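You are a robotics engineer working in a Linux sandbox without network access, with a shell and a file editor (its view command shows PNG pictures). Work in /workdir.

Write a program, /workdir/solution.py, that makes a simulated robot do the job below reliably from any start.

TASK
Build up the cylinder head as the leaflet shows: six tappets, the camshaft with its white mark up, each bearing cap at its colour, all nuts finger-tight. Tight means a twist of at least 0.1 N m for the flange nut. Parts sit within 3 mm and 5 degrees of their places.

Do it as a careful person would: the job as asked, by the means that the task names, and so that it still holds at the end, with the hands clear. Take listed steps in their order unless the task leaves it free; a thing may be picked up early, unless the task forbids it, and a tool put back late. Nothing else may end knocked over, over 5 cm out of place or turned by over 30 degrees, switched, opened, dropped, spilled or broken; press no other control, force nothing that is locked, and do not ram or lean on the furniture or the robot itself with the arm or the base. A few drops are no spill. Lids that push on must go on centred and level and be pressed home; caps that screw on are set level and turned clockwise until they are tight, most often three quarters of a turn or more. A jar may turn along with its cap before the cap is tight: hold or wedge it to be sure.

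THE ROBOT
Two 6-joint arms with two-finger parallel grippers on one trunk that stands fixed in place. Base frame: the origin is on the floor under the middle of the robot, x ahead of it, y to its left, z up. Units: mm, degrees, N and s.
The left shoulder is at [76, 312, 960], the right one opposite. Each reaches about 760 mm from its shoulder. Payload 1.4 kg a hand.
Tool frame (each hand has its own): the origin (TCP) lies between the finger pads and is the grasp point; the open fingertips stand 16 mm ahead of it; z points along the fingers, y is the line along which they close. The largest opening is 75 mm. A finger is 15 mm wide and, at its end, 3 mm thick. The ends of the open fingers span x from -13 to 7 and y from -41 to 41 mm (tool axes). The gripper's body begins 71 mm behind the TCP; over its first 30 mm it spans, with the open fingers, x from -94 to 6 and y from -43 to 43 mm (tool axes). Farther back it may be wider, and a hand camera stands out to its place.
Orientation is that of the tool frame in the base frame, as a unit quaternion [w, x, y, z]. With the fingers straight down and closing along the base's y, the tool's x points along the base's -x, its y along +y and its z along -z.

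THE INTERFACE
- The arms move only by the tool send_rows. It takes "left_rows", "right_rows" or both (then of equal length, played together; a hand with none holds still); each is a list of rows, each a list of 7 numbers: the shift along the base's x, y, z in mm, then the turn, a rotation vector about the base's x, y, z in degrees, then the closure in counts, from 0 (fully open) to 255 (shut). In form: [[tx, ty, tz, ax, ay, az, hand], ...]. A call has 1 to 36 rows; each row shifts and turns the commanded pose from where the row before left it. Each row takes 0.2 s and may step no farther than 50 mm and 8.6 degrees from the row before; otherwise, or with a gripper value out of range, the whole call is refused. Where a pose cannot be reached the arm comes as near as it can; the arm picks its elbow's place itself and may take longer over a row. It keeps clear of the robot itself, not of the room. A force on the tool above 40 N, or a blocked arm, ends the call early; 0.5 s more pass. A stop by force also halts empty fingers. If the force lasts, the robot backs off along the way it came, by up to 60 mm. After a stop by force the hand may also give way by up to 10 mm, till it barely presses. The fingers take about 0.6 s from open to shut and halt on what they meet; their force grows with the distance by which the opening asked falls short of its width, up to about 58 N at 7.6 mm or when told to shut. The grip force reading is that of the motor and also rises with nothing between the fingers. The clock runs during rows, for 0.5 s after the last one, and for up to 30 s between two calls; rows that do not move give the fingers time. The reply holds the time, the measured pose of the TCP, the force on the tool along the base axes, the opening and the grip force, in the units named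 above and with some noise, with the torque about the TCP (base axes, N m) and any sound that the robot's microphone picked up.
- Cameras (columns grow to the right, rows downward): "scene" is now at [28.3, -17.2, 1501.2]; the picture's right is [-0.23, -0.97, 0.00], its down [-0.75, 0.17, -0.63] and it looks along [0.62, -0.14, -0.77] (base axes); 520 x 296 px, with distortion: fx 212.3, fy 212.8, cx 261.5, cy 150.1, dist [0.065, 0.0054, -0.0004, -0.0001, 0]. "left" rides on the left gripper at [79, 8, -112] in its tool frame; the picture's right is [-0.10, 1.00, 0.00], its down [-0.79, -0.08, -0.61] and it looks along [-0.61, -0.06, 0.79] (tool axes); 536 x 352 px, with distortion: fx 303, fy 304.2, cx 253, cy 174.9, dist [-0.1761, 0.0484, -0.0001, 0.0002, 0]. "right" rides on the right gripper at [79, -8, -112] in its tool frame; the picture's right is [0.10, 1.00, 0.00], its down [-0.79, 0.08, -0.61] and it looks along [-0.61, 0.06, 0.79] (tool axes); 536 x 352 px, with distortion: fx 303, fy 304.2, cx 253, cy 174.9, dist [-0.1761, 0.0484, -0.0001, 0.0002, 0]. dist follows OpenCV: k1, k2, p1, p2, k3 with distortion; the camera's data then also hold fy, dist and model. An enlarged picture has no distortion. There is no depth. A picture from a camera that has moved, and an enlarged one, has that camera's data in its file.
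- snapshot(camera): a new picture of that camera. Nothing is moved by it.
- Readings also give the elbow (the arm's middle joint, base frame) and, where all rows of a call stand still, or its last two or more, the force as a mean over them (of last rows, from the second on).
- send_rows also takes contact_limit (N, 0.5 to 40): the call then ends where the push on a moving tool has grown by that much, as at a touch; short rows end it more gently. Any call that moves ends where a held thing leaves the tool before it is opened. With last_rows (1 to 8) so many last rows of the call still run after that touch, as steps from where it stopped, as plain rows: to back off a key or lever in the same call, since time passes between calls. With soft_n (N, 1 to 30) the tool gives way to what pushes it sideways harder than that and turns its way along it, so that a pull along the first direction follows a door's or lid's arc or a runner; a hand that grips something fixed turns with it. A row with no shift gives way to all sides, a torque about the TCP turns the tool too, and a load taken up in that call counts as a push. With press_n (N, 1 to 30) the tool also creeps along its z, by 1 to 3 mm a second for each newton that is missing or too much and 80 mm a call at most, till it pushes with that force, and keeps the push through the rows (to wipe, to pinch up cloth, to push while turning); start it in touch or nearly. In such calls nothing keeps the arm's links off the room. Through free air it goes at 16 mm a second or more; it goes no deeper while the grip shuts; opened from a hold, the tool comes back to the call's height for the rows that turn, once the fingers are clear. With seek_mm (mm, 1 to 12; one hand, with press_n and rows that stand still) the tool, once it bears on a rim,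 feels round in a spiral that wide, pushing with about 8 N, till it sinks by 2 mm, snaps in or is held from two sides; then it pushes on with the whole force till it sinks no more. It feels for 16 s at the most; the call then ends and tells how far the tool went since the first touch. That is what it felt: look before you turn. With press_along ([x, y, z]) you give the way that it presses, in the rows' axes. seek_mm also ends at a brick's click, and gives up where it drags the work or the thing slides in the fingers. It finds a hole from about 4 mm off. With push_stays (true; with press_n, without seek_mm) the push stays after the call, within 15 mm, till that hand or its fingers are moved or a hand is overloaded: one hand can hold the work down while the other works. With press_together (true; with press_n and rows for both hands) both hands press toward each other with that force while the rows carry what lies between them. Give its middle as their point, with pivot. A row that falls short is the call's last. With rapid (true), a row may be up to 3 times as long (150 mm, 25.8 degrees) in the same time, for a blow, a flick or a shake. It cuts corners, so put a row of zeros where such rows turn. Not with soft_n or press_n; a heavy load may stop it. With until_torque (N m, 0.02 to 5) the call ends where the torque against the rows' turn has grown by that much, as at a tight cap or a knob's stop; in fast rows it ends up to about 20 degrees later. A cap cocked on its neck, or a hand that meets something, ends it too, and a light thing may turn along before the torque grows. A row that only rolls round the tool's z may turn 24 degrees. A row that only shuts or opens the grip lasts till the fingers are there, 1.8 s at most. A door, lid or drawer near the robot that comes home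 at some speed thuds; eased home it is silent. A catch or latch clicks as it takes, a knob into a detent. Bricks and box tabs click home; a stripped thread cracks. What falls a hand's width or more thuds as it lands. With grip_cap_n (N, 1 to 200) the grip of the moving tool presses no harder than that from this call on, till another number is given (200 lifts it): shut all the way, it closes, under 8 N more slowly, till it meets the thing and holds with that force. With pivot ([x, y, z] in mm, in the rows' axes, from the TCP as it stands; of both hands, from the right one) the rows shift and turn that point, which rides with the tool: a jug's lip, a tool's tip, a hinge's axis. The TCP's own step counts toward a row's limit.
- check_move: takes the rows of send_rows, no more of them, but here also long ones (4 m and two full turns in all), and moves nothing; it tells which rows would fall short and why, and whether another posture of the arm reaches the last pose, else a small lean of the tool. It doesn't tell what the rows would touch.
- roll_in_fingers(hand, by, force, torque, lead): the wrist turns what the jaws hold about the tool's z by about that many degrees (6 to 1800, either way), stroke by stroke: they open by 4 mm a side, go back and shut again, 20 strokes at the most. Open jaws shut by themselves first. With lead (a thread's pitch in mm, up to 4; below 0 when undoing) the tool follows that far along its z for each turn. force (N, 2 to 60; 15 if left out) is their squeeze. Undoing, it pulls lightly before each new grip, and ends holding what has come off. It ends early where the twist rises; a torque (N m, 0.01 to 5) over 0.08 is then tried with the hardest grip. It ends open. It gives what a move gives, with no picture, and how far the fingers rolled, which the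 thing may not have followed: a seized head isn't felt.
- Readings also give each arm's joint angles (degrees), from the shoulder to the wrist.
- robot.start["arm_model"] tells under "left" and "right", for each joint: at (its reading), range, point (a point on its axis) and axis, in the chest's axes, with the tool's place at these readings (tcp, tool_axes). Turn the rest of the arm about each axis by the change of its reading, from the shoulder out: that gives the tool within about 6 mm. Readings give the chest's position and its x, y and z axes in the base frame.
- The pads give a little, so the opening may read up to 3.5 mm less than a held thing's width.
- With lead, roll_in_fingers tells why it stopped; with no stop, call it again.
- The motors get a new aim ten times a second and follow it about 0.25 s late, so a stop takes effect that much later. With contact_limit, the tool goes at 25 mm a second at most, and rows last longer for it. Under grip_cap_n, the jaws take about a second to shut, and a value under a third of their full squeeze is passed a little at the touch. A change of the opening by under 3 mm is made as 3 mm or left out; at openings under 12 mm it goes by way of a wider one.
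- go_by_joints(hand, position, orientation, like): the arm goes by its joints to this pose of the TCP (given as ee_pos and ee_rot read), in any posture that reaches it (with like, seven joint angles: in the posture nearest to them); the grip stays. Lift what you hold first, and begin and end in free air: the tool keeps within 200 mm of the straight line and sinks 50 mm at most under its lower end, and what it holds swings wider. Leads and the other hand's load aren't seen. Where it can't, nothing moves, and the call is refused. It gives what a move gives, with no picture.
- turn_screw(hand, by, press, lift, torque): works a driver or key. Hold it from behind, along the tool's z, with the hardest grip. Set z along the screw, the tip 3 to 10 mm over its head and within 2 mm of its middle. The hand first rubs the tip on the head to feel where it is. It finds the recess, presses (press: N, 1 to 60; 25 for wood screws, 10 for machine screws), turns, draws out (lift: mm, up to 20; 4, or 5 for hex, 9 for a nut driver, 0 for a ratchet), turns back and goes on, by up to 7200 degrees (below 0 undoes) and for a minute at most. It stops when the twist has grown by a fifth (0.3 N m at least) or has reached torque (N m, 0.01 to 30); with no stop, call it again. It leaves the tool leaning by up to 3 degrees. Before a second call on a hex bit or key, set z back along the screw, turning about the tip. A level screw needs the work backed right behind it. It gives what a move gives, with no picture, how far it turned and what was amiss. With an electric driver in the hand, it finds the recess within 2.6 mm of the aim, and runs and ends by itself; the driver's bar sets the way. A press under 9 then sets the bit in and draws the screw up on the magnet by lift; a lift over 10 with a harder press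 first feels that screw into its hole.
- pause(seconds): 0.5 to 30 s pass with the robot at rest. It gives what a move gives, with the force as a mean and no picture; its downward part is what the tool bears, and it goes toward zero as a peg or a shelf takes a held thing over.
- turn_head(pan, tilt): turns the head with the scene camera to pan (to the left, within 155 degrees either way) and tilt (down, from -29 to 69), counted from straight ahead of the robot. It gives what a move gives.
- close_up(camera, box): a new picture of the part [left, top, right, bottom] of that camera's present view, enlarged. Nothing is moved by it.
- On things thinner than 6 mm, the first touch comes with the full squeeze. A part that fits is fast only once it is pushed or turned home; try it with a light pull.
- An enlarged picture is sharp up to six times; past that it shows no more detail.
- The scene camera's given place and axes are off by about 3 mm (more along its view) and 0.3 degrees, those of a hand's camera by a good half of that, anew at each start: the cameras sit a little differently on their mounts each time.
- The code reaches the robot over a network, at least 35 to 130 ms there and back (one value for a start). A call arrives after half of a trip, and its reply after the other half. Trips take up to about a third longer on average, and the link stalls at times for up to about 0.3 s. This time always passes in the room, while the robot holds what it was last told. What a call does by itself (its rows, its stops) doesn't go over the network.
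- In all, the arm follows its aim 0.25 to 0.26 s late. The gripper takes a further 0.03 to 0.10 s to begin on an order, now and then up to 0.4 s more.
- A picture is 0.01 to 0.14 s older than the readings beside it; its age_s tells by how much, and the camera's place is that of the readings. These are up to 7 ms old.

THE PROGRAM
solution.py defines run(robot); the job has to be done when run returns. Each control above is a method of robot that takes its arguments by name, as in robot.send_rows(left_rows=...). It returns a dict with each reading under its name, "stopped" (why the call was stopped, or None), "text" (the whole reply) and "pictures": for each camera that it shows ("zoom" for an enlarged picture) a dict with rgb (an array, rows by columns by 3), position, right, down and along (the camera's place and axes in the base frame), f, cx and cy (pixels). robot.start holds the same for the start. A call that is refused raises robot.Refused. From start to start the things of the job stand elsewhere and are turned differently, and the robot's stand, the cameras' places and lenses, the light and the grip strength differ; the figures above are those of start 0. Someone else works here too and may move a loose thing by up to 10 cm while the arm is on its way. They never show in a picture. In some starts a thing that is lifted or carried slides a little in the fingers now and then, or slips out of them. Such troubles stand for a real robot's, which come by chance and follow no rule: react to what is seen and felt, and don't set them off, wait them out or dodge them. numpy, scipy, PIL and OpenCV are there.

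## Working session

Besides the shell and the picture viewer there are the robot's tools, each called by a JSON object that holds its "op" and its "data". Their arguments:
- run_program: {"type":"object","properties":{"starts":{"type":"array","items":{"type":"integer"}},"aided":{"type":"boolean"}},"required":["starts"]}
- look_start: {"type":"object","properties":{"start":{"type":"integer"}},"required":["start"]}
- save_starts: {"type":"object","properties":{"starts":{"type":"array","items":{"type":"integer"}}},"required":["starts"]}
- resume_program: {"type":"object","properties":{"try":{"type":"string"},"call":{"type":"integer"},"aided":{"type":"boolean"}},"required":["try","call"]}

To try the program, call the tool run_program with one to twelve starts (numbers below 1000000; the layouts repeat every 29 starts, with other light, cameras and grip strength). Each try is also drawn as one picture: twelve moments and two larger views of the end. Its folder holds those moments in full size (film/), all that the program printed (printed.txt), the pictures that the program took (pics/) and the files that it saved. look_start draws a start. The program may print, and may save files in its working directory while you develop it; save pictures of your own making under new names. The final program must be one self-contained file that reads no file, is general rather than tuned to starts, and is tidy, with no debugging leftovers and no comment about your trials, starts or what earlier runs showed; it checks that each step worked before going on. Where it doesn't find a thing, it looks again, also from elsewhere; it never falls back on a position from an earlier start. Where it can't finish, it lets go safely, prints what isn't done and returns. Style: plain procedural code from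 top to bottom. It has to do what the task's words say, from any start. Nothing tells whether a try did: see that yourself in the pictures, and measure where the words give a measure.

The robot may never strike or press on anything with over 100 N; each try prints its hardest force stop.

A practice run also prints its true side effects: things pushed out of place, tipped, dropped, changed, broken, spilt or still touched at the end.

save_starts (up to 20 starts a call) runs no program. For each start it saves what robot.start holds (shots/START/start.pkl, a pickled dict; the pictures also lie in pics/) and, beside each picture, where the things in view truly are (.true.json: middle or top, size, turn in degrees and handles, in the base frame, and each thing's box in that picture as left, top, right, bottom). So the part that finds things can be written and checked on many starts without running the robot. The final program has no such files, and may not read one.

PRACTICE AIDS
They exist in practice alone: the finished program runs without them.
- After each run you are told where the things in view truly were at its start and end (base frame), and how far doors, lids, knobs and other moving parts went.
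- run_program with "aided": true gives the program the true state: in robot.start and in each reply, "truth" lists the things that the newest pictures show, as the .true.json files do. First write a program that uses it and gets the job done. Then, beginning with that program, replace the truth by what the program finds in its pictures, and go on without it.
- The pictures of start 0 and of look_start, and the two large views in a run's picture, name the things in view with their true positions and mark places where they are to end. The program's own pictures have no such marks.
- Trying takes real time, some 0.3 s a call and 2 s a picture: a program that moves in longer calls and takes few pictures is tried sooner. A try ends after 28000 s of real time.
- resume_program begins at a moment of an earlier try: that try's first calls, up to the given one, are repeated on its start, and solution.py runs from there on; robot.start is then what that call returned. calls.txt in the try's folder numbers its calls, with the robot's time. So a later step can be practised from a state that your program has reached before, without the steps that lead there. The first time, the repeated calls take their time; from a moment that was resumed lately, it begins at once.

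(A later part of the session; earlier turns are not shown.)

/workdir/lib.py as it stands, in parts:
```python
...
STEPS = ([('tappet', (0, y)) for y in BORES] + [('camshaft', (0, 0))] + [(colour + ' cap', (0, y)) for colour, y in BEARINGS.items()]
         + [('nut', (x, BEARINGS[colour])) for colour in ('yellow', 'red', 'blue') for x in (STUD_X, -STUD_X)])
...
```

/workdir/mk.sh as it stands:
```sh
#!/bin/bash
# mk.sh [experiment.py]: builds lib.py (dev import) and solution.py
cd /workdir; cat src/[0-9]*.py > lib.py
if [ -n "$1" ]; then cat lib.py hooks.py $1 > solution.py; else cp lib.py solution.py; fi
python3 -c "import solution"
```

```bash
cd /workdir; cat src/7_handle.py; cat exp_p.py; cat runs/058_start225/printed.txt; ls runs | tail -30
```

```text
# ---------------------------------------------------------------- taking and placing

def held_pose(hand):
    return tool_pose(hand) @ arms[hand]['held']


def tool_for(hand, T, height=0):
    """The tool pose that brings the held part to pose T, or that high over it."""
    return shift(0, 0, height) @ T @ inv(arms[hand]['held'])


def views_of(hand, part, T, width):
    if part['kind'] == 'camshaft':
        return [take(hand, middle(part['kind'], T), width + 40), take(hand)]
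    return [take(hand, middle(part['kind'], T), width)]


def look_at(hand, part, within):
    """Finds a loose part again with the hand's camera, or the head if that hides it. Tells whether it lies as it was thought to."""
    kind, start = part['kind'], part['pose']
    if start[2, 3] < -40 and behind_head(middle(kind, start) - (0, 0, 5), camera_pose(hand)[:3, 3]):
        sight_head(hand, [take(hand)], within)
        return True
    views = views_of(hand, part, start, 70 + 2 * within)
    ahead = [(other, inv(views[0]['pose']) @ other['pose']) for other in world['parts'] if other['state'] == 'loose']
    for other, T in ahead:
        if 30 < T[2, 3] < (inv(views[0]['pose']) @ start)[2, 3] - 15 and other['kind'] != 'camshaft':
            bar(views[0], *bulk(other))
    doubt = spread(within, within, 3, 1, 1, KINDS[kind]['askew'] if stands(part) else 8, about=start)
    doubt += spread(0, 0, 0, 0, 3 * (kind == 'camshaft'), 20 * (kind == 'nut') + 0.01)
    T, _, support = find(views, KINDS[kind]['model'], start, doubt, within, turns_of(kind))
    if within > 5:
        other, better = (any_roll(views, [start], within) if kind == 'camshaft' else
                         lie_of(kind, views[0], (*middle(kind, start)[:2], floor_of(kind, start)), within))
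        T, support = (other, better) if better > support + 0.06 else (T, support)
    if support < 0.32:
        raise Trouble('the %s is not where it was' % part['name'])
    if within > 5 and kind == 'tappet':
        T = end_for_end(views[0], T, start)
    part['pose'] = T @ spin(2, -heading(inv(start) @ T) * (kind in ROUND))
    return np.linalg.norm(step_between(start, part['pose'])[3:]) < (7 if kind == 'camshaft' else 16)


def look_at_load(hand, views, doubt):
    """Measures how the part sits in the fingers, if it shows."""
    arm = arms[hand]
    kind, start = arm['part']['kind'], views[0]['tool'] @ arm['held']
    twist = {'tappet': 0.01, 'nut': 15}.get(kind, doubt)
    T, _, support = find([dict(view, barred=0 * view['barred']) for view in views], KINDS[kind]['model'], start,
                         spread(*[doubt] * 5, twist), 2 + 2 * doubt, turns_of(kind) if kind == 'nut' else (np.eye(4),), blurs=(3, 2, 1.3, 1))
    arm['load_seen'] = support > 0.3
    if arm['load_seen']:
        arm['held'] = inv(views[0]['tool']) @ T @ spin(2, -heading(inv(start) @ T) * (kind in ROUND))
    return support


def look_at_work(hand, within=0, doubt=0.7):
    """Sights the part in the fingers, and the head round it; that is searched for `within` so many mm."""
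    arm = arms[hand]
    part = arm['part']
    views = views_of(hand, part, shift(0, 0, -6) @ held_pose(hand), 100)
    look_at_load(hand, views, doubt)
    if within and len(views) == 1:
        views.append(take(hand))
    for view, hull in itertools.product(views, hulls(part['kind'], 1)):
        blot(view, apply(held_pose(hand), hull))
    return sight_head(hand, views[::-1], within)


def narrowed(opening, T):
    """An opening, made less where the tool is rolled, to keep the lower finger off the table."""
    return opening * (1 - 0.5 * abs(T[2, 1]))


def pick(hand, part, turn, grip):
    """Takes a part, unless it turns out to lie otherwise than was thought.

    `grip` is the tool's pose in the part's frame once that is turned by `turn`."""
    arm, (width, opening) = arms[hand], width_of(part['kind'], grip)

    def goal():
        return part['pose'] @ turn @ grip

    world['failures'].append((hand, goal()))
    travel(hand, over(hand, goal(), 30), narrowed(opening, goal()))
    if not look_at(hand, part, 15):
        world['failures'].pop()
        return False
    for height in (21, 0) if opening < width + 14 else (0,):
        for _ in range(3):
            line(hand, shift(0, 0, height) @ goal(), 6)
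            look_at(hand, part, 3)
            if settle(hand, shift(0, 0, height) @ goal(), (1.8, 1.8, 1.5, 2.5, 2.5, 5), PADS, tries=4) < 1.9:
                break
        else:
            raise Trouble('the fingers do not get round the %s' % part['name'])
    if abs(set_fingers(hand, 0, KINDS[part['kind']]['squeeze']) - width) > 5:
        raise Trouble('the fingers have missed the %s' % part['name'])
    world['failures'].pop()
    arm['held'] = shift((apply(inv(tool_pose(hand)) @ goal(), PADS) - PADS) * (1, 0, 1)) @ inv(grip)
    arm['load_at'] = middle(part['kind'], arm['held'])
    part.update(state='held', pose=part['pose'] @ turn)
    hold(hand, part)
    lift(hand)
    look_at_load(hand, views_of(hand, part, held_pose(hand), 70), 1.5)
    return True


def let_go(hand, gap):
    """Takes the strain off the arm, opens the fingers and draws them up."""
    arm = arms[hand]
    part = arm['part']
    part.update(pose=held_pose(hand), state='loose')
    hold(hand, None)
    rest = resting(hand, arm['q'])
    send(hand, [(rest, 0)] * 3 + [(rest, gap)] * 3)
    lift(hand)


def put_down(hand, spots):
    """Sets the held part down on one of the spots."""
    arm = arms[hand]
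    part, goal = arm['part'], landing(hand, spots)
    level = TABLE if goal is not part['pose'] else goal[2, 3]
    travel(hand, over(hand, tool_for(hand, goal), 25))
    look_at_load(hand, views_of(hand, part, held_pose(hand), 70), 2)
    line(hand, tool_for(hand, goal, -4), 4, free=False, rest=2)
    let_go(hand, narrowed(width_of(part['kind'], inv(arm['held']))[1], tool_for(hand, goal)))
    part['moves'] = part.get('moves', 0) + 1
    if lean(goal) < 40 and part['kind'] != 'camshaft':
        part['pose'] = shift(*part['pose'][:2, 3], level) @ spin(2, heading(part['pose']))


def align(hand, goal):
    """Brings the held part to where the shoulder alone would lower it onto the pose `goal`. Tells whether it is about there."""
    arm = arms[hand]
    slack, hover = (KINDS[arm['part']['kind']][key] for key in ('slack', 'hover'))
    for _ in range(4):
        settle(hand, tool_for(hand, goal), slack, arm['held'][:3, 3], hover, 4)
        look_at_work(hand)
        miss = np.linalg.norm((miss_at(hand, tool_for(hand, goal), arm['held'][:3, 3], True)[0] + (0, 0, hover, 0, 0, 0)) / slack)
        if not 1.4 < miss < 9:
            break
    return miss < 3


def land(hand, point, height):
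    """Lowers a point of the tool toward a height by the shoulder alone; the other joints stay stuck."""
    arm = arms[hand]
    change = np.eye(6)[1] * (height - apply(tool_pose(hand), point)[2]) / jacobian(hand, arm['q'], point)[2, 1]
    follow(hand, [arm['q'] + change * k / 4 for k in range(1, 5)], free=False, rest=2)


def work_in(hand, T, point, first, last, sway=(1, 1)):
    """Bears down toward tool pose T and pushes a point of the tool round in a widening circle.

    `first` and `last` give the sideways and the downward force at the start and at the end."""
    arm, q = arms[hand], joints_for(hand, T)
    centre = resting(hand, q) + np.eye(6)[1] * (arm['lead'][1, 1] - arm['lead'][0, 1]) / 2
    pushes = [(sway[0] * side * np.cos(k), sway[1] * side * np.sin(k), -down) for k, (side, down) in enumerate(np.linspace(first, last, 19))]
    send(hand, [(centre + lead_for(hand, q, push, point), arm['asked']) for push in pushes + [(0, 0, -last[1])] * 2])


def attitude_for(hand, mouth):
    """The pose in which the part, as it is now held, best starts into its place, and how deep it can be guided."""
    arm = arms[hand]
    ways = [(inv(arm['held']), sink, cost) for sink, cost in SINKS[arm['part']['kind']] + ((-2, 30),)]
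    costs, turns = grip_costs(hand, arm['part'], mouth, 'fit', ways)
    if not np.isfinite(costs.min()):
        raise Trouble('the %s sits askew in the fingers' % arm['part']['name'])
    return mouth @ turns[costs.argmin()], ways[costs.argmin()][1]


def carry_over(hand, mouth):
    """Carries the held part over its place till it and the head are both plainly seen. Returns its attitude."""
    arm = arms[hand]
    for doubt in (2, 2, 4, 6):
        goal, sink = attitude_for(hand, mouth)
        before = arm['held']
        travel(hand, over(hand, tool_for(hand, goal), 35))
        if look_at_work(hand, 18, doubt) > 0.4 and arm['load_seen'] and np.abs(step_between(before, arm['held'])).max() < 4:
            return goal, sink
    world['failures'].append((hand, tool_for(hand, goal)))
    raise Trouble('the %s is not plainly seen over its place' % arm['part']['name'])


def insert(hand, mouth):
    """Guides the held part into its place from the pose `mouth` on, and lets it go."""
    arm = arms[hand]
    name, kind = arm['part']['name'], KINDS[arm['part']['kind']]

    def has_entered(depth):
        off = held_pose(hand) - mouth
        return lean(held_pose(hand)) < 10 and -off[2, 3] > (depth if np.linalg.norm(off[:2, 3]) < 1.3 else max(depth, 3.5))

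    for tries_left in (3, 2, 1, 0):
        goal, sink = carry_over(hand, mouth)
        depth = max(3, min(sink, 6))
        world['failures'].append((hand, tool_for(hand, goal)))
        line(hand, tool_for(hand, goal, kind['hover'] + 6), 5)
        if look_at_work(hand, 8) > 0.4 and align(hand, goal):
            land(hand, arm['held'][:3, 3], mouth[2, 3] - depth - 1)
            look_at_work(hand)
            for forces in (((0.8, 0.5), (1.5, 2.5)), ((1.4, 1.5), (2.2, 4))):
                if not has_entered(depth - 1.5):
                    work_in(hand, tool_for(hand, goal, -depth), arm['held'][:3, 3], *forces, kind['sway'])
                    look_at_work(hand)
            if has_entered(min(sink - 1, 2) if tries_left else -3):
                break
        lift(hand)
    else:
        raise Trouble('the %s does not go in' % name)
    world['failures'].pop()
    if mouth[2, 3] - held_pose(hand)[2, 3] < sink - 5:
        line(hand, tool_for(hand, goal, -sink), 4, free=False)
    let_go(hand, kind['width'] + (12 if name == 'camshaft' else 6))


def press_home(part, force):
    """Presses with shut fingers on a part that has stuck on its way down."""
    kind = KINDS[part['kind']]
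    top, proud = shift(*part['place'], kind['seat'] + kind['solids'][0][6]), part['pose'][2, 3] - kind['seat']
    ways = np.array([top @ spin(2, np.arange(0, 360, 10)) @ pinch(-1, tilt) for tilt in TILTS])
    costs = {hand: pose_costs(hand, ways, 0, obstacles(part), 2, 30) + np.abs(TILTS)[:, None] / 10 for hand in HANDS}
    hand = min(HANDS, key=lambda hand: costs[hand].min())
    if not np.isfinite(costs[hand].min()):
        raise Trouble('no hand can press on the %s' % part['name'])
    T = ways.reshape(-1, 4, 4)[costs[hand].argmin()]
    clear_for(hand)
    travel(hand, over(hand, T, proud + 35), 0)
    find_head_again(hand)
    line(hand, shift(0, 0, proud + 14) @ T, 5)
    sight_head(hand, [take(hand)], 8)
    settle(hand, shift(0, 0, proud) @ T, (2, 2, 4, 6, 6, 15), PADS, 8, 4)
    land(hand, PADS, apply(T, PADS)[2] + proud - 2)
    work_in(hand, T, PADS, (0.3 * force, 0.6 * force), (0.5 * force, force))
    lift(hand)
STEPS[:] = [('camshaft', (0, 0)), ('red cap', (0, 80))]
At the tappet: the tappet is not where it was
At the blue cap: the right arm cannot reach that far
At the blue cap: the right arm cannot reach that far
At the blue cap: the right arm cannot reach that far
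At the blue cap: no hand can bring the blue cap to its place
At the blue cap: no hand can bring the blue cap to its place
At the blue cap: no hand can bring the blue cap to its place
At the blue cap: no hand can bring the blue cap to its place
At the blue cap: no hand can bring the blue cap to its place
At the blue cap: the fingers have missed the blue cap
At the blue cap: no hand can bring the blue cap to its place
At the blue cap: no hand can bring the blue cap to its place
At the blue cap: no hand can bring the blue cap to its place
At the blue cap: no hand can bring the blue cap to its place
At the blue cap: no hand can bring the blue cap to its place
At the blue cap: no hand can bring the blue cap to its place
At the blue cap: no hand can bring the blue cap to its place
Giving up: the blue cap could not be fitted
Not done: the blue cap at (0, -80) on the head
Not done: the nut at (24, 0) on the head
Not done: the nut at (-24, 0) on the head
Not done: the nut at (24, 80) on the head
Not done: the nut at (-24, 80) on the head
Not done: the nut at (24, -80) on the head
Not done: the nut at (-24, -80) on the head
048_start180
048_start181
048_start183
048_start189
048_start195
048_start196
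049_start196
050_start183
050_start196
051_start196
052_start196
053_start196
054_start183
054_start196
055_start196
056_start196
057_start12
057_start180
057_start2
057_start20
058_start209
058_start213
058_start217
058_start220
058_start221
058_start225
058_start226
058_start227
058_start228
058_start229
```

```bash
cd /workdir; cat src/1_kin.py; cat hooks.py; cat tmp/r.py
```

```text
"""Builds up the cylinder head: six tappets, the camshaft, three bearing caps, six nuts.

Places are given in the head's frame: origin in the middle of its deck, z up, y toward
the red bearing. A pose is a 4x4 matrix. Units are mm and degrees.
"""
import itertools
from collections import Counter

import cv2
import numpy as np
from scipy.spatial.transform import Rotation

HANDS = {'left': 1, 'right': -1}
TABLE, PLATE = -88.0, -82.0
LOW = np.array([-148, -88, 22, -88, 2, -118.0])
HIGH = np.array([173, 118, 175, 88, 178, 118.0])
OPEN = 75.0

world = {}
arms = {hand: {} for hand in HANDS}


class Trouble(Exception):
    """A step did not work out."""


# ---------------------------------------------------------------- poses

def shift(x, y=None, z=None):
    T = np.eye(4)
    T[:3, 3] = x if y is None else (x, y, z)
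    return T


def spin(axis, degrees):
    """Turn about a coordinate axis; an array of angles gives an array of poses."""
    a = np.radians(degrees)
    i, j = (axis + 1) % 3, (axis + 2) % 3
    T = np.zeros(np.shape(a) + (4, 4))
    T[..., axis, axis] = T[..., 3, 3] = 1
    T[..., i, i] = T[..., j, j] = np.cos(a)
    T[..., j, i] = np.sin(a)
    T[..., i, j] = -np.sin(a)
    return T


def pose(six):
    """Pose from a shift and a rotation vector."""
    T = shift(six[:3])
    T[:3, :3] = cv2.Rodrigues(np.radians(np.array(six[3:], float)))[0]
    return T


def six(T):
    """Shift and rotation vector of a pose."""
    return np.r_[T[:3, 3], Rotation.from_matrix(T[:3, :3]).as_rotvec(degrees=True)]


def step_between(A, B):
    """Shift and turn from pose A to pose B, along the outer frame's axes."""
    return np.r_[B[:3, 3] - A[:3, 3], six(B @ inv(A))[3:]]


def inv(T):
    return np.linalg.inv(T)


def apply(T, points):
    return np.asarray(points, float) @ np.swapaxes(T[..., :3, :3], -1, -2) + (
        T[..., None, :3, 3] if np.ndim(points) > 1 else T[..., :3, 3])


def heading(T):
    return np.degrees(np.arctan2(T[1, 0], T[0, 0]))


def lean(T):
    """How far a pose's z axis is from upright."""
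    return np.degrees(np.arccos(np.clip(T[..., 2, 2], -1, 1)))


def wrap(degrees, period=360):
    return (degrees + period / 2) % period - period / 2


def reach(azimuth, tilt):
    """Tool orientation: fingers down, then tilted toward the azimuth; they close level."""
    return spin(2, azimuth) @ spin(1, 180 - np.asarray(tilt, float))


# ---------------------------------------------------------------- kinematics

def frames(hand, q):
    """Poses of the six joints and the tool in the base frame."""
    s, q = HANDS[hand], np.asarray(q, float)
    chain = (((60, 300 * s, 960), 2, -s * q[..., 0]), ((20, 0, 0), 1, q[..., 1]),
             ((0, 0, 264), 1, q[..., 2]), ((-60, 0, 245), 1, q[..., 3]),
             ((0, 0, 74), 0, s * (90 - q[..., 4])), ((0, 0, 35.3), 2, -s * q[..., 5]))
    T, out = np.eye(4), []
    for offset, axis, angle in chain:
        T = T @ shift(offset) @ spin(axis, angle)
        out.append(T)
    return np.stack(out + [T @ shift(44, 0, 131)], -3)


def forward(hand, q):
    return frames(hand, q)[..., 6, :, :]


def inverse(hand, T):
    """Joint angles for tool poses in the base frame; NaN where the arm is too short."""
    s = HANDS[hand]
    wrist = apply(T, (-44, 0, -166.3)) - (60, 300 * s, 960)
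    yaw = np.degrees(np.arctan2(wrist[..., 1], wrist[..., 0]))
    M = spin(2, -yaw) @ T
    pitch = np.arctan2(M[..., 0, 2], M[..., 2, 2]) % (2 * np.pi)
    r = np.hypot(wrist[..., 0], wrist[..., 1]) - 20 - 74 * np.sin(pitch)
    z = wrist[..., 2] - 74 * np.cos(pitch)
    upper, fore, crank = 264, np.hypot(60, 245), np.arctan2(60, 245)
    with np.errstate(invalid='ignore'):
        bend = np.arccos((r * r + z * z - upper ** 2 - fore ** 2) / (2 * upper * fore))
    shoulder = np.arctan2(r, z) - np.arctan2(fore * np.sin(bend), upper + fore * np.cos(bend))
    return np.degrees(np.stack([
        -s * np.radians(yaw), shoulder, bend + crank, pitch - shoulder - bend - crank,
        np.pi / 2 + s * np.arcsin(np.clip(M[..., 1, 2], -1, 1)),
        -s * np.arctan2(M[..., 1, 0], M[..., 1, 1])], -1))


def joint_axes(hand, F):
    s = HANDS[hand]
    return np.stack([sign * F[..., j, :3, axis] for j, (axis, sign) in
                     enumerate(((2, -s), (1, 1), (1, 1), (1, 1), (0, -s), (2, -s)))], -2)


def jacobian(hand, q, point=(0, 0, 0)):
    """Shift of a point of the tool, and the tool's turn, per degree of each joint."""
    F = frames(hand, q)
    axes = joint_axes(hand, F)
    return np.vstack([np.radians(np.cross(axes, apply(F[6], point) - F[:6, :3, 3]).T), axes.T])


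def gravity_torques(hand, q, load):
    """Rough torque (N m) of the arm's weight and a load (kg) on each joint."""
    F = frames(hand, q)
    at = F[..., :3, 3]
    masses = (((at[..., 1, :] + at[..., 2, :]) / 2, 1.2, 1), ((at[..., 2, :] + at[..., 3, :]) / 2, 1.0, 2),
              (at[..., 4, :], 0.5, 3), (apply(F[..., 6, :, :], (-40, 0, -110)), 1.0, 5), (at[..., 6, :], load, 5))
    moment = sum(np.cross(centre[..., None, :] - at[..., :6, :], (0, 0, -0.00981 * kg))
                 * (np.arange(6) <= last)[:, None] for centre, kg, last in masses)
    return (moment * joint_axes(hand, F)).sum(-1)


# ---------------------------------------------------------------- where the hand truly is
# The motors' readings are off. Each arm has a vector of errors, which every sight of
# the head refines: joint offsets, joint give per N m, the base's place, the camera's
# mount, and small joint offsets that hold only near the present posture.

ERROR_MEAN = np.r_[0, -0.5, -0.7, 0, 0, 0, 0, 0.075, 0.14, 0.3, 0.5, 0.5, 0, 0, 0, 0, -0.4, 0, np.zeros(12)]
ERROR_SPREAD = np.r_[0.8, 1, 1, 3, 2, 3, 0.01, 0.03, 0.04, 0.15, 0.3, 0.3, [25] * 3, [0.4] * 3,
                     [0.4] * 3, [0.25] * 3, 0.06, 0.06, 0.08, 0.1, 0.1, 0.1]
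LOCAL = slice(24, 30)


def joint_errors(hand, q, errors):
    return errors[:6] + errors[LOCAL] + errors[6:12] * gravity_torques(hand, q, arms[hand]['load'])


def base_pose(errors):
    return world['base'] @ shift(0, 0, 960) @ pose(errors[12:18]) @ shift(0, 0, -960)


def tool_pose(hand, q=None, errors=None):
    """True pose of the tool for these motor angles (the present ones if left out)."""
    q = arms[hand]['q'] if q is None else q
    errors = arms[hand]['errors'] if errors is None else errors
    return base_pose(errors) @ forward(hand, q + joint_errors(hand, q, errors))


def first_errors(hand):
    """An arm's errors before any sight, and their covariance: with the tool hanging over the table they nearly cancel."""
    q, doubt = inverse(hand, shift(420, 300 * HANDS[hand], 880) @ reach(0, 0)), np.diag(ERROR_SPREAD ** 2)
    off, *probes = [(tool_pose(hand, q, ERROR_MEAN + d) - forward(hand, q))[:3, 3] for d in 0.01 * np.eye(31, 30, -1)]
    J = (probes - off).T / 0.01
    gain = doubt @ J.T @ inv(J @ doubt @ J.T + 4 ** 2 * np.eye(3))
    return ERROR_MEAN - gain @ off, doubt - gain @ J @ doubt


def camera_pose(hand, errors=None):
    errors = arms[hand]['errors'] if errors is None else errors
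    return tool_pose(hand, None, errors) @ pose(errors[18:24]) @ arms[hand]['mount']


def joints_for(hand, T):
    """Motor angles that truly bring the tool to the pose (or poses) T."""
    errors = arms[hand]['errors']
    q = inverse(hand, inv(base_pose(errors)) @ T)
    return q - joint_errors(hand, q - joint_errors(hand, q, errors), errors)


def joint_room(q):
    """Degrees to the nearest joint limit; negative where there is no such posture."""
    return np.nan_to_num(np.minimum(q - LOW, HIGH - q).min(-1), nan=-99)


# ======== development hooks
import os, pickle, time
np.set_printoptions(precision=2, suppress=True, linewidth=200)
class Logged:
    def __init__(s, r): s.r = r; s.start = r.start; s.Refused = r.Refused; s.n = 0; s.last = r.start; s.f = open('log.txt', 'w'); s.t0 = time.time()
    def __getattr__(s, name):
        def call(**k):
            r = getattr(s.r, name)(**k); s.n += 1
            if 'left_ee_pos' in r: s.last = r
            s.reply = r
            brief = {a: (len(b) if a.endswith('rows') and not a.startswith('last') else b) for a, b in k.items()}
            hs = [h for h in HANDS if h + '_rows' in k or k.get('hand') == h]
            extra = [l for l in r['text'].split('\n') if not l.startswith(('time', 'left', 'right', 'chest', 'head'))]
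            print(s.n, name, brief, 't', r.get('time'), *[(r.get(h + '_ee_pos'), r.get(h + '_wrist_force'), r.get(h + '_torque'), r.get(h + '_finger_gap'), r.get(h + '_grip_force'), [round(x) for x in r.get(h + '_joint angles', [])]) for h in hs], extra if name != 'close_up' else '', file=s.f, flush=True)
            return r
        return call
def say(*a):
    r = world['robot']; print('[%d]' % r.n, *a, file=r.f, flush=True); print('[%d]' % r.n, *a, file=open('say.txt', 'a'))
_take = take
def take(camera, around=None, width=None):
    v = _take(camera, around, width); v['n'] = world['robot'].n
    os.makedirs('my', exist_ok=True)
    pickle.dump(dict({a: b for a, b in v.items() if a not in ('smooth', 'rgb', 'barred')}, rgb=(v['rgb'] * 255 + .5).astype('u1'), barred=np.packbits(v['barred']), tag=world.get('tag'), read=camera_in_base(world['robot'].reply['pictures']['zoom']), q=arms.get(camera, {}).get('q'), fitted=list(world.get('fitted', []))), open('my/%04d.pkl' % v['n'], 'wb'))
    return v
def traced(name, show):
    f = globals()[name]
    def g(*a, **k):
        world['tag'] = name; t0 = time.process_time(); r = f(*a, **k); say(name, *show(r, *a), *['cpu %.0f' % (time.process_time() - t0)] * (time.process_time() - t0 > 3)); return r
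    globals()[name] = g
def hp(h):
    if not arms[h]['part']: return tool_pose(h)[:3, 3]
    T = held_pose(h); return six(T @ spin(2, -heading(T) if arms[h]['part']['kind'] in ROUND else -180 * (abs(heading(T)) > 90)))
def tilt_of(T): return round(np.degrees(np.arctan2(-T[2, 0], -T[2, 2])))
def lead_now(h): return np.linalg.norm((forward(h, arms[h]['aim']) - forward(h, arms[h]['read']))[:3, 3])
_find = find
def find(*a, **k):
    r = _find(*a, **k); world['support'] = r[2]; return r
traced('look_at', lambda r, h, p, w: (r, round(world['support'], 2), middle(p['kind'], p['pose']), 'lean', round(lean(p['pose']))))
traced('lie_of', lambda r, k, v, at, w: (k, v['n'], np.round(at), round(r[1], 2), r[0] is not None and round(lean(r[0]))))
traced('find_fallen', lambda r, n, g: (n, len(g), [(round(float(x[0]), 3), x[1].round().tolist()) for x in sorted(g, key=lambda x: -x[0])[:4]], [middle(p['kind'], p['pose']).round() for p in world['parts'][-1:]]))
traced('landing', lambda r, h, s: (r[:3, 3], 'lean', round(lean(r)), 'tilt', tilt_of(spin(2, -heading(tool_for(h, r) @ spin(1, 180))) @ tool_for(h, r))))
traced('look_at_work', lambda r, h, *a: (round(r, 2), hp(h)))
traced('look_at_load', lambda r, h, *a: (round(r, 2), arms[h]['held'][:3, 3]))
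traced('settle', lambda r, h, *a: (round(r, 2), hp(h)))
traced('land', lambda r, h, *a: (hp(h), arms[h]['aim'] - arms[h]['q']))
traced('work_in', lambda r, h, *a: (hp(h), arms[h]['aim'] - arms[h]['q']))
traced('set_fingers', lambda r, h, *a: (r,))
traced('pick', lambda r, h, *a: (r and six(inv(arms[h]['held'])),))
traced('align', lambda r, *a: (r,))
traced('let_go', lambda r, h, *a: ())
traced('put_down', lambda r, h, *a: ())
traced('press_home', lambda r, p, f: (f,))
traced('nut_height', lambda r, *a: (round(r, 1),))
traced('find_fingers', lambda r, h: (r, six(arms[h]['mount'])))
traced('find_head', lambda r: (six(inv(world['base'])),))
traced('newly_at', lambda r, *a: (None if r is None else six(r['pose']),))
traced('vantage', lambda r, s: (s, r[0], r[0] and six(tool_pose(*r))))
traced('recognise', lambda r, *a: ({k: [p['pose'][:2, 3].round().astype(int).tolist() for p in world['parts'] if p['kind'] == k and p['state'] == 'loose'] for k in KINDS}, 'leaflet' in world['fixtures'] and six(world['fixtures']['leaflet'][0])[[0, 1, 5]].round()))
def show_plan(r, ps, m=np.eye(4)):
    if r[0] == np.inf: return ('none',)
    c, *r = r
    G = r[0]['pose'] @ r[2] @ r[3]; az = np.degrees(np.arctan2(-G[0, 1], G[1, 1]))
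    return ('=====', r[0]['name'], r[0]['pose'][:2, 3].round(), *['lean %d' % lean(r[0]['pose'])] * (not stands(r[0])), '->', m[:2, 3], r[1], 'az', round(az), 'tilt', tilt_of(spin(2, -az) @ G), 'via', r[4][0][:2, 3].round() if r[4] else None, 'cost %.0f' % c)
traced('route', show_plan)
_rescue = rescue
def rescue(ps):
    r = _rescue(ps)
    if ps: say('route', *show_plan(r, ps), 'RESCUE')
    return r
traced('attitude_for', lambda r, h, m: ('az', round(heading(r[0])), 'sink', r[1]))
traced('stroke_for', lambda r, p: ('=====', r[0], tilt_of(r[1]), int(r[2]), int(r[3])))
_nudge = nudge
def nudge(h, change):
    q = arms[h]['q']; _nudge(h, change); say('nudge', change, arms[h]['q'] - q)
_send = send
def send(h, commands, **k):
    heavy = arms[h]['load'] > HEAVY
    try: _send(h, commands, **k)
    finally:
        if heavy: say('lead', round(np.linalg.norm((forward(h, commands[-1][0]) - forward(h, arms[h]['read']))[:3, 3])), commands[-1][0] - arms[h]['read'])
_print = print
def print(*a, **k):
    if 'file' not in k: say('TROUBLE', *a)
    _print(*a, **k)
_wake = wake
def wake(robot): _wake(Logged(robot))
_install = install
def install(name, place):
    os.makedirs('states', exist_ok=True); n = world['robot'].n
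    pickle.dump(({k: v for k, v in world.items() if k not in ('robot', 'first views')}, arms), open('states/%04d.pkl' % n, 'wb')); say('STEP', name, place, world['robot'].last.get('time'))
    _install(name, place)
def load(robot, path):
    w, a = pickle.load(open(path, 'rb')); world.update(w, robot=Logged(robot))
    for h in HANDS: arms[h].update(a[h], owed=np.zeros(6))
_sight = sight_head
def sight_head(h, views, within=0):
    e0, d0, t0 = arms[h]['errors'].copy(), arms[h]['doubt'].copy(), tool_pose(h)
    r = _sight(h, views, within); de = arms[h]['errors'] - e0
    say('sight', h, within, round(r, 2), step_between(t0, tool_pose(h)).round(1), 'chi', round(de @ inv(d0) @ de, 1), 'q', arms[h]['q'].round())
    return r
from tmp.feas import *
only=os.environ.get('K'); seeds=range(*map(int,os.environ.get('E','0,1').split(',')))
for s in map(int,sys.argv[1:]):
  for seed in seeds:
    setup(s); t0=time.time(); out=''
    rng=np.random.default_rng(seed+100*s)
    for h,a in arms.items():
        b=world['base']; world['base']=np.eye(4); m,c=first_errors(h); world['base']=b
        a['errors']=rng.multivariate_normal(m,c) if seed else m
        if seed in (1,2):
            a['errors']=m+c[3]/c[3,3]*(6 if seed==1 else -float(os.environ.get("O",6)))
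    for kind,places in (('tappet',[(0,y) for y in BORES]),('camshaft',[(0,0)]),('cap',[(0,80),(0,0),(0,-80)]),('nut',[(x,y) for y in (0,80,-80) for x in (24,-24)])):
      out+=' '+kind[:3]+':'
      for pl in places:
        m=shift(*pl,KINDS[kind]['mouth']); o=' '
        ps=[p for p in world['parts'] if p['kind']==kind and p['state']=='loose']
        if only and kind not in only:
            if ps: ps[0].update(state='fitted',pose=shift(*pl,KINDS[kind]['seat']),place=pl)
            continue
        for k in range(4):
          if not ps: o+='none'; break
          hid=[p for p in ps if p['pose'][0,3]>95 and abs(p['pose'][1,3])<100 or (kind=='tappet' and p.get('moves'))]; ps=hid or ps
          cost,*r=route(ps,m)
          if cost==np.inf: o+='FAIL%s'%[(*p['pose'][:2,3].round().tolist(),round(heading(p['pose']))) for p in ps]; p=ps[0]; p.update(pose=free_spots(p)[0],moves=1) if kind!='camshaft' else 0; continue
          p,h,turn,g,spots=r
          q=joints_for(h,p['pose']@turn@g)[2]
          o+='%s%d'%(h[0],tilt_of(g))+('[q%d]'%q if q<45 else '')+('R%d'%width_of(kind,g)[0] if spots and len(spots)==len(free_spots(p)) else '')
          if not spots:
            arms[h].update(part=p,held=inv(g)); T,sink=attitude_for(h,m); arms[h]['part']=None
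            c=grip_costs(h,p,m,'fit',[(g,sink,0)])[0][0]
            o+='@%d'%heading(T)+('s%d'%sink if sink!=SINKS[kind][0][0] else '')+('(%d q%d)'%(c,joints_for(h,T@g)[2]) if c>10 else '')
            p.update(state='fitted',pose=shift(*pl,KINDS[kind]['seat']),place=pl); break
          arms[h].update(part=p,held=inv(g)); p['state']='held'; T=landing(h,spots); arms[h]['part']=None
          p.update(pose=T if lean(T)>40 else shift(*T[:2,3],TABLE)@spin(2,heading(T)),moves=p.get('moves',0)+1,state='loose'); o+='>'
        if kind=='nut' and p['state']=='fitted':
            try: r=stroke_for(p); o+='/%d'%(r[2]-r[3])
            except Trouble as e: o+='/FAIL'
        out+=o
    print(s,HEADS[s],'e',seed,out,'%.0fs'%(time.time()-t0),flush=True)
```

```bash
cd /workdir; cat > exp_p.py <<'E'
STEPS[:] = [('blue cap', (0, -80))]
E
./mk.sh exp_p.py; cat tmp/feas.py; cat py; cat lg.py; cat dig.py
```

```text
from dv import *
import time,sys,os
HEADS=[(625,-50),(525,-100),(475,0),(525,0),(525,50),(575,0),(575,0),(525,-100),(475,-50),(475,-50),(475,0),(475,-150),(525,0),(475,-50),(475,-50),(575,-50),(475,-50),(525,-100),(475,0),(525,-50),(425,-100),(525,100),(525,0),(525,-100),(475,-50),(475,-50),(525,-100),(525,50),(475,-150)]
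HID={8:(105,61),13:(126,67),20:(110,34),21:(102,76)}
def startview(s):
    p=pickle.load(open(f'/workdir/shots/{s}/start.pkl','rb'))['pictures']['scene']
    K=np.array([[p['f'],0,p['cx']],[0,p['fy'],p['cy']],[0,0,1]]); K2=np.array([[2*p['f'],0,2*p['cx']],[0,2*p['f'],2*p['cy']],[0,0,1]])
    m=cv2.initUndistortRectifyMap(K,np.array(p['dist']),None,K2,(1040,592),cv2.CV_32FC1)
    return finish(dict(camera='scene',f=2*p['f'],centre=K2[:2,2],rgb=cv2.remap(np.asarray(p['rgb']),*m,cv2.INTER_CUBIC),pose=world['base']@camera_in_base(p)))
LF=pickle.load(open('tmp/lf.pkl','rb')) if os.path.exists('tmp/lf.pkl') else {}
def setup(s):
    world.update(base=shift(-HEADS[s][0],-HEADS[s][1],-829),parts=[],misses=[],failures=[])
    world['fixtures']={'robot':(world['base'],ROBOT_SOLIDS)}
    if s not in LF:
        lib.take=lambda *a:startview(s); find_leaflet(); LF[s]=world['fixtures'].get('leaflet'); pickle.dump(LF,open('tmp/lf.pkl','wb'))
    world['fixtures']['leaflet']=LF[s] or (shift(170,0,TABLE),LEAFLET_SOLIDS)
    for h,a in arms.items(): a.update(errors=ERROR_MEAN*0,load=0,part=None,mount=shift(79,0,-112))
    for t in truths(s):
        k=[k for k in ('camshaft','tappet','nut','cap') if k in t['name']]
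        if k:
            k=k[0]; p=apply(world['base'],t['centre']); world['parts'].append(dict(kind=k,name=k,state='loose',pose=shift(p[0],p[1],TABLE+35*(k=='camshaft'))@spin(2,t['yaw']+{'cap':90,'camshaft':90}.get(k,0))@shift(0,-14*(k=='camshaft'),0)))
            if k=='camshaft': world['fixtures']['cradle']=(shift(*world['parts'][-1]['pose'][:2,3],TABLE)@spin(2,t['yaw']+90),CRADLE_SOLIDS)
    if sum(p['kind']=='tappet' for p in world['parts'])<6: world['parts'].append(dict(kind='tappet',name='tappet',state='loose',pose=shift(*HID.get(s,(110,55)),TABLE)))
def tilt_of(T): return round(np.degrees(np.arctan2(-T[2,0],-T[2,2])))
if __name__=='__main__':
    for s in range(29):
        setup(s); print(s,HEADS[s],LF[s] and six(LF[s][0])[[0,1,5]].round(),[sum(k in t['name'] for t in truths(s)) for k in KINDS],end=' | ')
        if s%4==3: print()
#!/bin/bash
# ./py script.py [args]: runs with /workdir on the path, output trimmed
cd /workdir; PYTHONPATH=$PYTHONPATH:/workdir python3 "$@" 2>&1 | cut -c1-${C:-260} | head -${N:-70}
import sys,glob,re
run=glob.glob('runs/%s*'%sys.argv[1])[0]; a,b=int(sys.argv[2]),int(sys.argv[3]); calls=len(sys.argv)>4
for l in open(run+'/log.txt'):
    m=re.match(r'\[?(\d+)',l)
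    if m and a<=int(m.group(1))<=b and 'close_up' not in l and (calls or l[0]=='['):
        print(re.sub(r'\s+',' ',l).replace('[ ','[').replace('send_rows ','').replace("'",'').replace(', ',' ').replace('look_at_',''))
import sys,glob,re
for run in sorted(glob.glob('runs/%s*'%sys.argv[1])):
    print('#',run); line=''; ins=[]
    def flush():
        global line,ins
        if ins: line+=' | nut z '+' '.join(ins) if len(ins)>1 else ' | '+ins[0]
        if line: print(re.sub(r'\s+',' ',line).replace('[ ','[').replace('np.float64',''))
        line='';ins=[]
    nut=False
    for l in open(run+'/say.txt'):
        w=l.split(); 
        if len(w)<2 or not l.startswith('['): continue
        k=w[1]
        if k in('route','stroke_for'): flush(); nut=k=='stroke_for'; line=w[0]+' '+' '.join(w[3:]).replace(' via None','')
        elif k=='attitude_for': line+=' >az%s s%s '%(w[3],w[5])
        elif k=='land': line+='L'
        elif k=='work_in': line+='w'
        elif k=='put_down': line+=' D'
        elif k=='press_home': line+=' P'
        elif k=='vantage': line+=' V'
        elif k=='nut_height': ins.append(w[2])
        elif k=='newly_at' and w[2]=='None': line+=' | None'
        elif k=='newly_at':
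            v=[float(x) for x in re.findall(r'-?\d+\.?\d*(?:e-?\d+)?',l.split('newly_at')[1])]
            line+=' | z%.1f'%v[2]+(' %s'%[round(x,1) for x in v] if 'camshaft' in line else '')
        elif k in('TROUBLE','NOTE'): line+=' !!'+w[0]+' '.join(w[2:])[:110]
    flush()
```

{"op": "run_program", "data": {"starts": [225]}}

```text
start 225: the program ran to its end; ended at 326 s after 196 calls; force stops 0; side effects: none; picture: runs/059_start225/film.png
truly, at the start (base frame, mm): bucket tappet middle [451.0, 192.0, 752.0], turned 42.0 degrees; bucket tappet middle [436.0, 248.0, 752.0], turned -58.0 degrees; bucket tappet middle [466.0, 326.0, 752.0], turned -142.0 degrees; bucket tappet middle [545.0, 206.0, 752.0], turned 158.0 degrees; bucket tappet middle [549.0, 270.0, 752.0], turned -77.0 degrees; bucket tappet middle [593.0, 354.0, 752.0], turned -56.0 degrees; camshaft middle [360.0, -175.0, 775.0], turned -99.0 degrees; red-marked bearing cap middle [610.0, -351.0, 749.0], turned -35.0 degrees; yellow-marked bearing cap middle [503.0, -317.0, 749.0], turned -4.0 degrees; blue-marked bearing cap middle [726.0, -232.0, 749.0], turned 20.0 degrees; flange nut middle [324.0, 144.0, 745.0], turned -29.0 degrees; flange nut middle [320.0, 255.0, 745.0], turned 154.0 degrees; flange nut middle [339.0, 327.0, 745.0], turned -6.0 degrees; flange nut middle [298.0, 36.0, 745.0], turned -62.0 degrees; flange nut middle [496.0, 244.0, 745.0], turned 45.0 degrees; flange nut middle [338.0, 215.0, 745.0], turned -7.0 degrees
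truly, at the end (base frame, mm): bucket tappet middle [451.0, 192.0, 752.0], turned 42.0 degrees; bucket tappet middle [436.0, 248.0, 752.0], turned -58.0 degrees; bucket tappet middle [466.0, 326.0, 752.0], turned -142.0 degrees; bucket tappet middle [545.0, 206.0, 752.0], turned 158.0 degrees; bucket tappet middle [549.0, 270.0, 752.0], turned -77.0 degrees; bucket tappet middle [593.0, 354.0, 752.0], turned -56.0 degrees; camshaft middle [360.0, -175.0, 775.0], turned -99.0 degrees; red-marked bearing cap middle [525.0, -80.0, 864.0], turned -90.0 degrees; yellow-marked bearing cap middle [503.0, -317.0, 749.0], turned -4.0 degrees; blue-marked bearing cap middle [726.0, -232.0, 749.0], turned 20.0 degrees; flange nut middle [324.0, 144.0, 745.0], turned -29.0 degrees; flange nut middle [320.0, 255.0, 745.0], turned 154.0 degrees; flange nut middle [339.0, 327.0, 745.0], turned -6.0 degrees; flange nut middle [298.0, 36.0, 745.0], turned -62.0 degrees; flange nut middle [338.0, 215.0, 745.0], turned -7.0 degrees
At the blue cap: the blue cap is not where it was
At the blue cap: the right arm cannot reach that far
At the blue cap: the right arm cannot reach that far
The head is built up and all nuts are tight.
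```

```bash
cd /workdir; C=230 N=120 ./py lg.py 059_start225 0 200 | grep -v nudge
```

```text
[6] find_head [528.29 -4.01 832.37 -0.12 -0.25 -0.13] 
[13] recognise {camshaft: [] cap: [[201 -231]] tappet: [] nut: []} [207. 73. 4.] 
[14] find_fingers True [81.1 7.61 -113.93 -28.58 -31.29 91.71] 
[17] sight left 45 0.68 [4.1 -1.9 1.3 2. -0. -2.9] chi 2.7 q [31. 30. 77. 48. 92. 5.] 
[20] sight left 18 0.65 [0.7 1.2 1.1 0.1 -0. 0.3] chi 5.3 q [27. 37. 69. 51. 76. -27.] 
[25] find_fingers True [80.22 -7.09 -115.85 -30.66 -27.65 80.97] 
[29] sight right 45 0.71 [-5.7 10.3 13.5 4.5 -5.6 -0.4] chi 6.3 q [30. 28. 80. 47. 92. 4.] 
[33] sight right 18 0.67 [-0.2 -2.7 -0.5 0. -0.1 -0.2] chi 6.0 q [26. 47. 52. 65. 77. -32.] 
[36] STEP blue cap (0 -80) 39.8 
[37] route ===== blue cap [201. -231.] -> [0. 0.] right az 20 tilt 55 via [-172. 5.] cost 30 RESCUE 
[37] route ===== blue cap [201. -231.] -> [0. -80.] right az 20 tilt 55 via [-172. 5.] cost 65 
[43] lie_of cap 43 [201. -231. -88.] 0.46 177 
[43] look_at True 0.42 [203.46 -235.38 -77.32] lean 1 
[45] TROUBLE At the blue cap: the blue cap is not where it was 
[46] set_fingers 74.9 
[52] newly_at None 
[59] recognise {camshaft: [] cap: [[201 -231]] tappet: [] nut: []} [207. 73. 4.] 
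[59] route ===== blue cap [201. -231.] -> [0. 0.] right az 20 tilt 55 via [-172. 5.] cost 40 RESCUE 
[59] route ===== blue cap [201. -231.] -> [0. -80.] right az 20 tilt 55 via [-172. 5.] cost 75 
[65] lie_of cap 65 [201. -231. -88.] 0.59 1 
[65] look_at True 0.69 [215.49 -233.75 -86.36] lean 0 cpu 3 
[65] TROUBLE At the blue cap: the right arm cannot reach that far 
[66] set_fingers 74.9 
[71] newly_at None 
[78] recognise {camshaft: [] cap: [[201 -231]] tappet: [] nut: []} [207. 73. 4.] 
[78] route ===== blue cap [201. -231.] -> [0. 0.] right az 20 tilt 55 via [-172. 5.] cost 50 RESCUE 
[78] route ===== blue cap [201. -231.] -> [0. -80.] right az 20 tilt 55 via [-172. 5.] cost 85 
[84] lie_of cap 84 [201. -231. -88.] 0.57 0 
[84] look_at True 0.69 [215.19 -233.28 -85.45] lean 1 cpu 3 
[84] TROUBLE At the blue cap: the right arm cannot reach that far 
[85] set_fingers 74.9 
[91] newly_at None 
[98] recognise {camshaft: [] cap: [] tappet: [] nut: []} [207. 73. 4.] 
[98] find_fallen blue cap 0 [] [] 
[98] vantage (105 70) left [28.61 202.3 31.84 71.59 124.01 -26.06] 
[102] sight left 0 0.64 [2. -1.7 -0.6 -0.2 0.7 -0. ] chi 5.6 q [4. 38. 85. 30. 57. -45.] 
[102] recognise {camshaft: [] cap: [] tappet: [] nut: []} [207. 73. 4.] 
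[103] lie_of cap 103 [203. -237. -88.] 0.6 1 
[104] lie_of cap 104 [-210. -415. -88.] 0.47 91 
[105] lie_of cap 105 [-205. -378. -88.] 0.4 91 
[106] lie_of cap 106 [23. 196. -88.] 0.17 2 
[107] lie_of cap 107 [-162. -103. -88.] 0.37 90 
[107] find_fallen blue cap 9 [(0.859 [203.0 -237.0 -76.0]) (0.843 [-210.0 -415.0 -76.0]) (0.802 [-205.0 -378.0 -76.0]) (0.771 [23.0 196.0 -76.0])] [] cpu 13 
[107] vantage (105 -70) right [9.47 -235.47 -0.3 -71.59 124. 26.06] 
[113] sight right 0 0.62 [-1.5 1.1 2.6 0.4 0.2 0. ] chi 10.2 q [0. 45. 82. 39. 58. -53.] 
[113] recognise {camshaft: [] cap: [] tappet: [] nut: []} [207. 73. 4.] 
[114] lie_of cap 114 [198. -212. -88.] 0.69 1 
[115] lie_of cap 115 [210. -246. -88.] 0.71 1 
[116] lie_of cap 116 [-76. 243. -88.] 0.47 178 
[117] lie_of cap 117 [-261. 150. -88.] 0.42 174 
[118] lie_of cap 118 [-92. 303. -88.] 0.42 179 
[118] find_fallen blue cap 13 [(0.916 [198.0 -212.0 -76.0]) (0.907 [210.0 -246.0 -76.0]) (0.811 [-76.0 243.0 -76.0]) (0.805 [-261.0 150.0 -76.0])] [] cpu 13 
[118] vantage (-170 220) left [-170. 253.79 48.69 116.4 -116.4 20.52] 
[124] sight left 0 0.73 [-1.5 -1.8 -0.6 -0.3 0.1 -0. ] chi 2.2 q [-11. 14. 121. 49. 70. 81.] 
[124] recognise {camshaft: [] cap: [] tappet: [] nut: []} [207. 73. 4.] 
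[125] lie_of cap 125 [77. 356. -88.] 0.15 179 
[126] lie_of cap 126 [-70. 192. -88.] 0.17 92 cpu 3 
[127] lie_of cap 127 [-86. 249. -88.] 0.16 90 
[128] lie_of cap 128 [30. 271. -88.] 0.18 88 
[129] lie_of cap 129 [-280. 187. -88.] 0.44 109 
[129] find_fallen blue cap 8 [(0.856 [77.0 356.0 -76.0]) (0.844 [-70.0 192.0 -76.0]) (0.84 [-86.0 249.0 -76.0]) (0.839 [30.0 271.0 -76.0])] [] cpu 15 
[129] vantage (0 220) left [-59.87 236.04 38.43 20.9 158.76 -3.69] 
[132] sight left 0 0.64 [-0.5 0.5 -0.3 -0.1 0.1 0.1] chi 1.8 q [8. 25. 101. 34. 87. -3.] 
[132] recognise {camshaft: [] cap: [] tappet: [] nut: []} [207. 73. 4.] 
[133] lie_of cap 133 [77. 357. -88.] 0.15 90 
[134] lie_of cap 134 [-70. 189. -88.] 0.21 87 
[135] lie_of cap 135 [31. 269. -88.] 0.15 90 
[136] lie_of cap 136 [28. 203. -88.] 0.16 91 
[137] lie_of cap 137 [-85. 247. -88.] 0.19 178 
[137] find_fallen blue cap 6 [(0.869 [77.0 357.0 -76.0]) (0.86 [-70.0 189.0 -76.0]) (0.859 [31.0 269.0 -76.0]) (0.854 [28.0 203.0 -76.0])] [] cpu 14 
[137] vantage (170 220) left [68.52 220. 9.6 0. 140. 0. ] 
[140] sight left 0 0.59 [0.7 0.9 0.4 0.1 -0.1 0.1] chi 2.1 q [9. 39. 91. 9. 96. 11.] 
[140] recognise {camshaft: [] cap: [] tappet: [] nut: []} [207. 73. 4.] 
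[141] lie_of cap 141 [78. 358. -88.] 0.22 89 
[141] find_fallen blue cap 1 [(0.764 [78.0 358.0 -76.0])] [] 
[141] vantage (-170 -220) right [-169.99 -253.79 48.69 -116.4 -116.4 -20.53] 
[147] sight right 0 0.78 [1.5 -2.2 0.4 -0.3 0.1 -0.2] chi 4.0 q [-8. 21. 110. 59. 72. 80.] 
[147] recognise {camshaft: [] cap: [] tappet: [] nut: []} [207. 73. 4.] 
[148] lie_of cap 148 [-162. -163. -88.] 0.47 91 
[149] lie_of cap 149 [-184. -296. -88.] 0.43 92 
[150] lie_of cap 150 [-280. -192. -88.] 0.58 110 
[151] lie_of cap 151 [-170. -205. -88.] 0.45 89 
[152] lie_of cap 152 [-177. -251. -88.] 0.33 8 
[152] find_fallen blue cap 11 [(0.902 [-162.0 -163.0 -76.0]) (0.9 [-184.0 -296.0 -76.0]) (0.896 [-280.0 -192.0 -76.0]) (0.879 [-170.0 -205.0 -76.0])] [] cpu 13 
[152] vantage (0 -220) right [-80.16 -241.48 25.75 -19.6 148.88 5.25] 
[155] sight right 0 0.69 [1.1 -0.6 1. 0.2 -0.1 -0.1] chi 3.9 q [7. 22. 110. 25. 87. -8.] 
[155] recognise {camshaft: [] cap: [] tappet: [] nut: []} [207. 73. 4.] 
[156] lie_of cap 156 [211. -244. -88.] 0.68 1 
[157] lie_of cap 157 [82. -353. -88.] 0.7 1 cpu 3 
[158] lie_of cap 158 [-146. -97. -88.] 0.29 90 
[159] lie_of cap 159 [73. -370. -88.] 0.71 1 
[160] lie_of cap 160 [-21. -293. -88.] 0.63 1 
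[160] find_fallen blue cap 10 [(0.955 [211.0 -244.0 -76.0]) (0.783 [82.0 -353.0 -79.0]) (0.78 [-146.0 -97.0 -76.0]) (0.768 [73.0 -370.0 -76.0])] [array([87. -351. -79.])] cpu 14 
[160] route ===== blue cap [87. -351.] -> [0. -80.] right az 40 tilt 38 via None cost 20 
[163] lie_of cap 163 [87. -351. -88.] 0.69 0 
[163] look_at True 0.69 [86.02 -351.91 -81.78] lean 0 cpu 3 
[165] look_at True 0.7 [86.31 -351.96 -82.14] lean 0 
[169] settle 0.83 [83.91 -353.36 -65.5 ] 
[170] set_fingers 11.2 
[172] load 0.66 [12.73 0.6 22.61] 
[172] pick [-3.64 -0.52 25.69 -0.55 142.57 -0.13] cpu 3 
[172] attitude_for az 0 sink 22 
[176] load 0.67 [13.21 0.39 21.98] 
[177] sight right 18 0.76 [1.1 -0.1 0.7 0.3 -0.2 -0.1] chi 3.8 q [28. 39. 64. 49. 107. 21.] 
[177] work 0.76 [-0.75 -80.49 93.39 0.09 0.07 0.95] 
[179] load 0.67 [13.29 0.6 21.97] 
[180] sight right 8 0.72 [0.6 -0.7 0.2 0.2 -0.2 -0.2] chi 7.5 q [28. 40. 68. 45. 107. 22.] 
[180] work 0.72 [1.84 -80.43 74.37 0.41 -0.54 -0.28] 
[183] settle 0.77 [0.58 -79.86 60.59 0.08 0.76 -0.25] 
[184] load 0.69 [13.24 0.55 22.09] 
[184] sight right 0 0.65 [-0.1 -0.1 -0.2 -0. 0. 0. ] chi 0.3 q [28. 41. 68. 44. 107. 22.] 
[184] work 0.65 [0.55 -79.97 60.28 -0.12 0.85 -0.28] 
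[184] align True 
```

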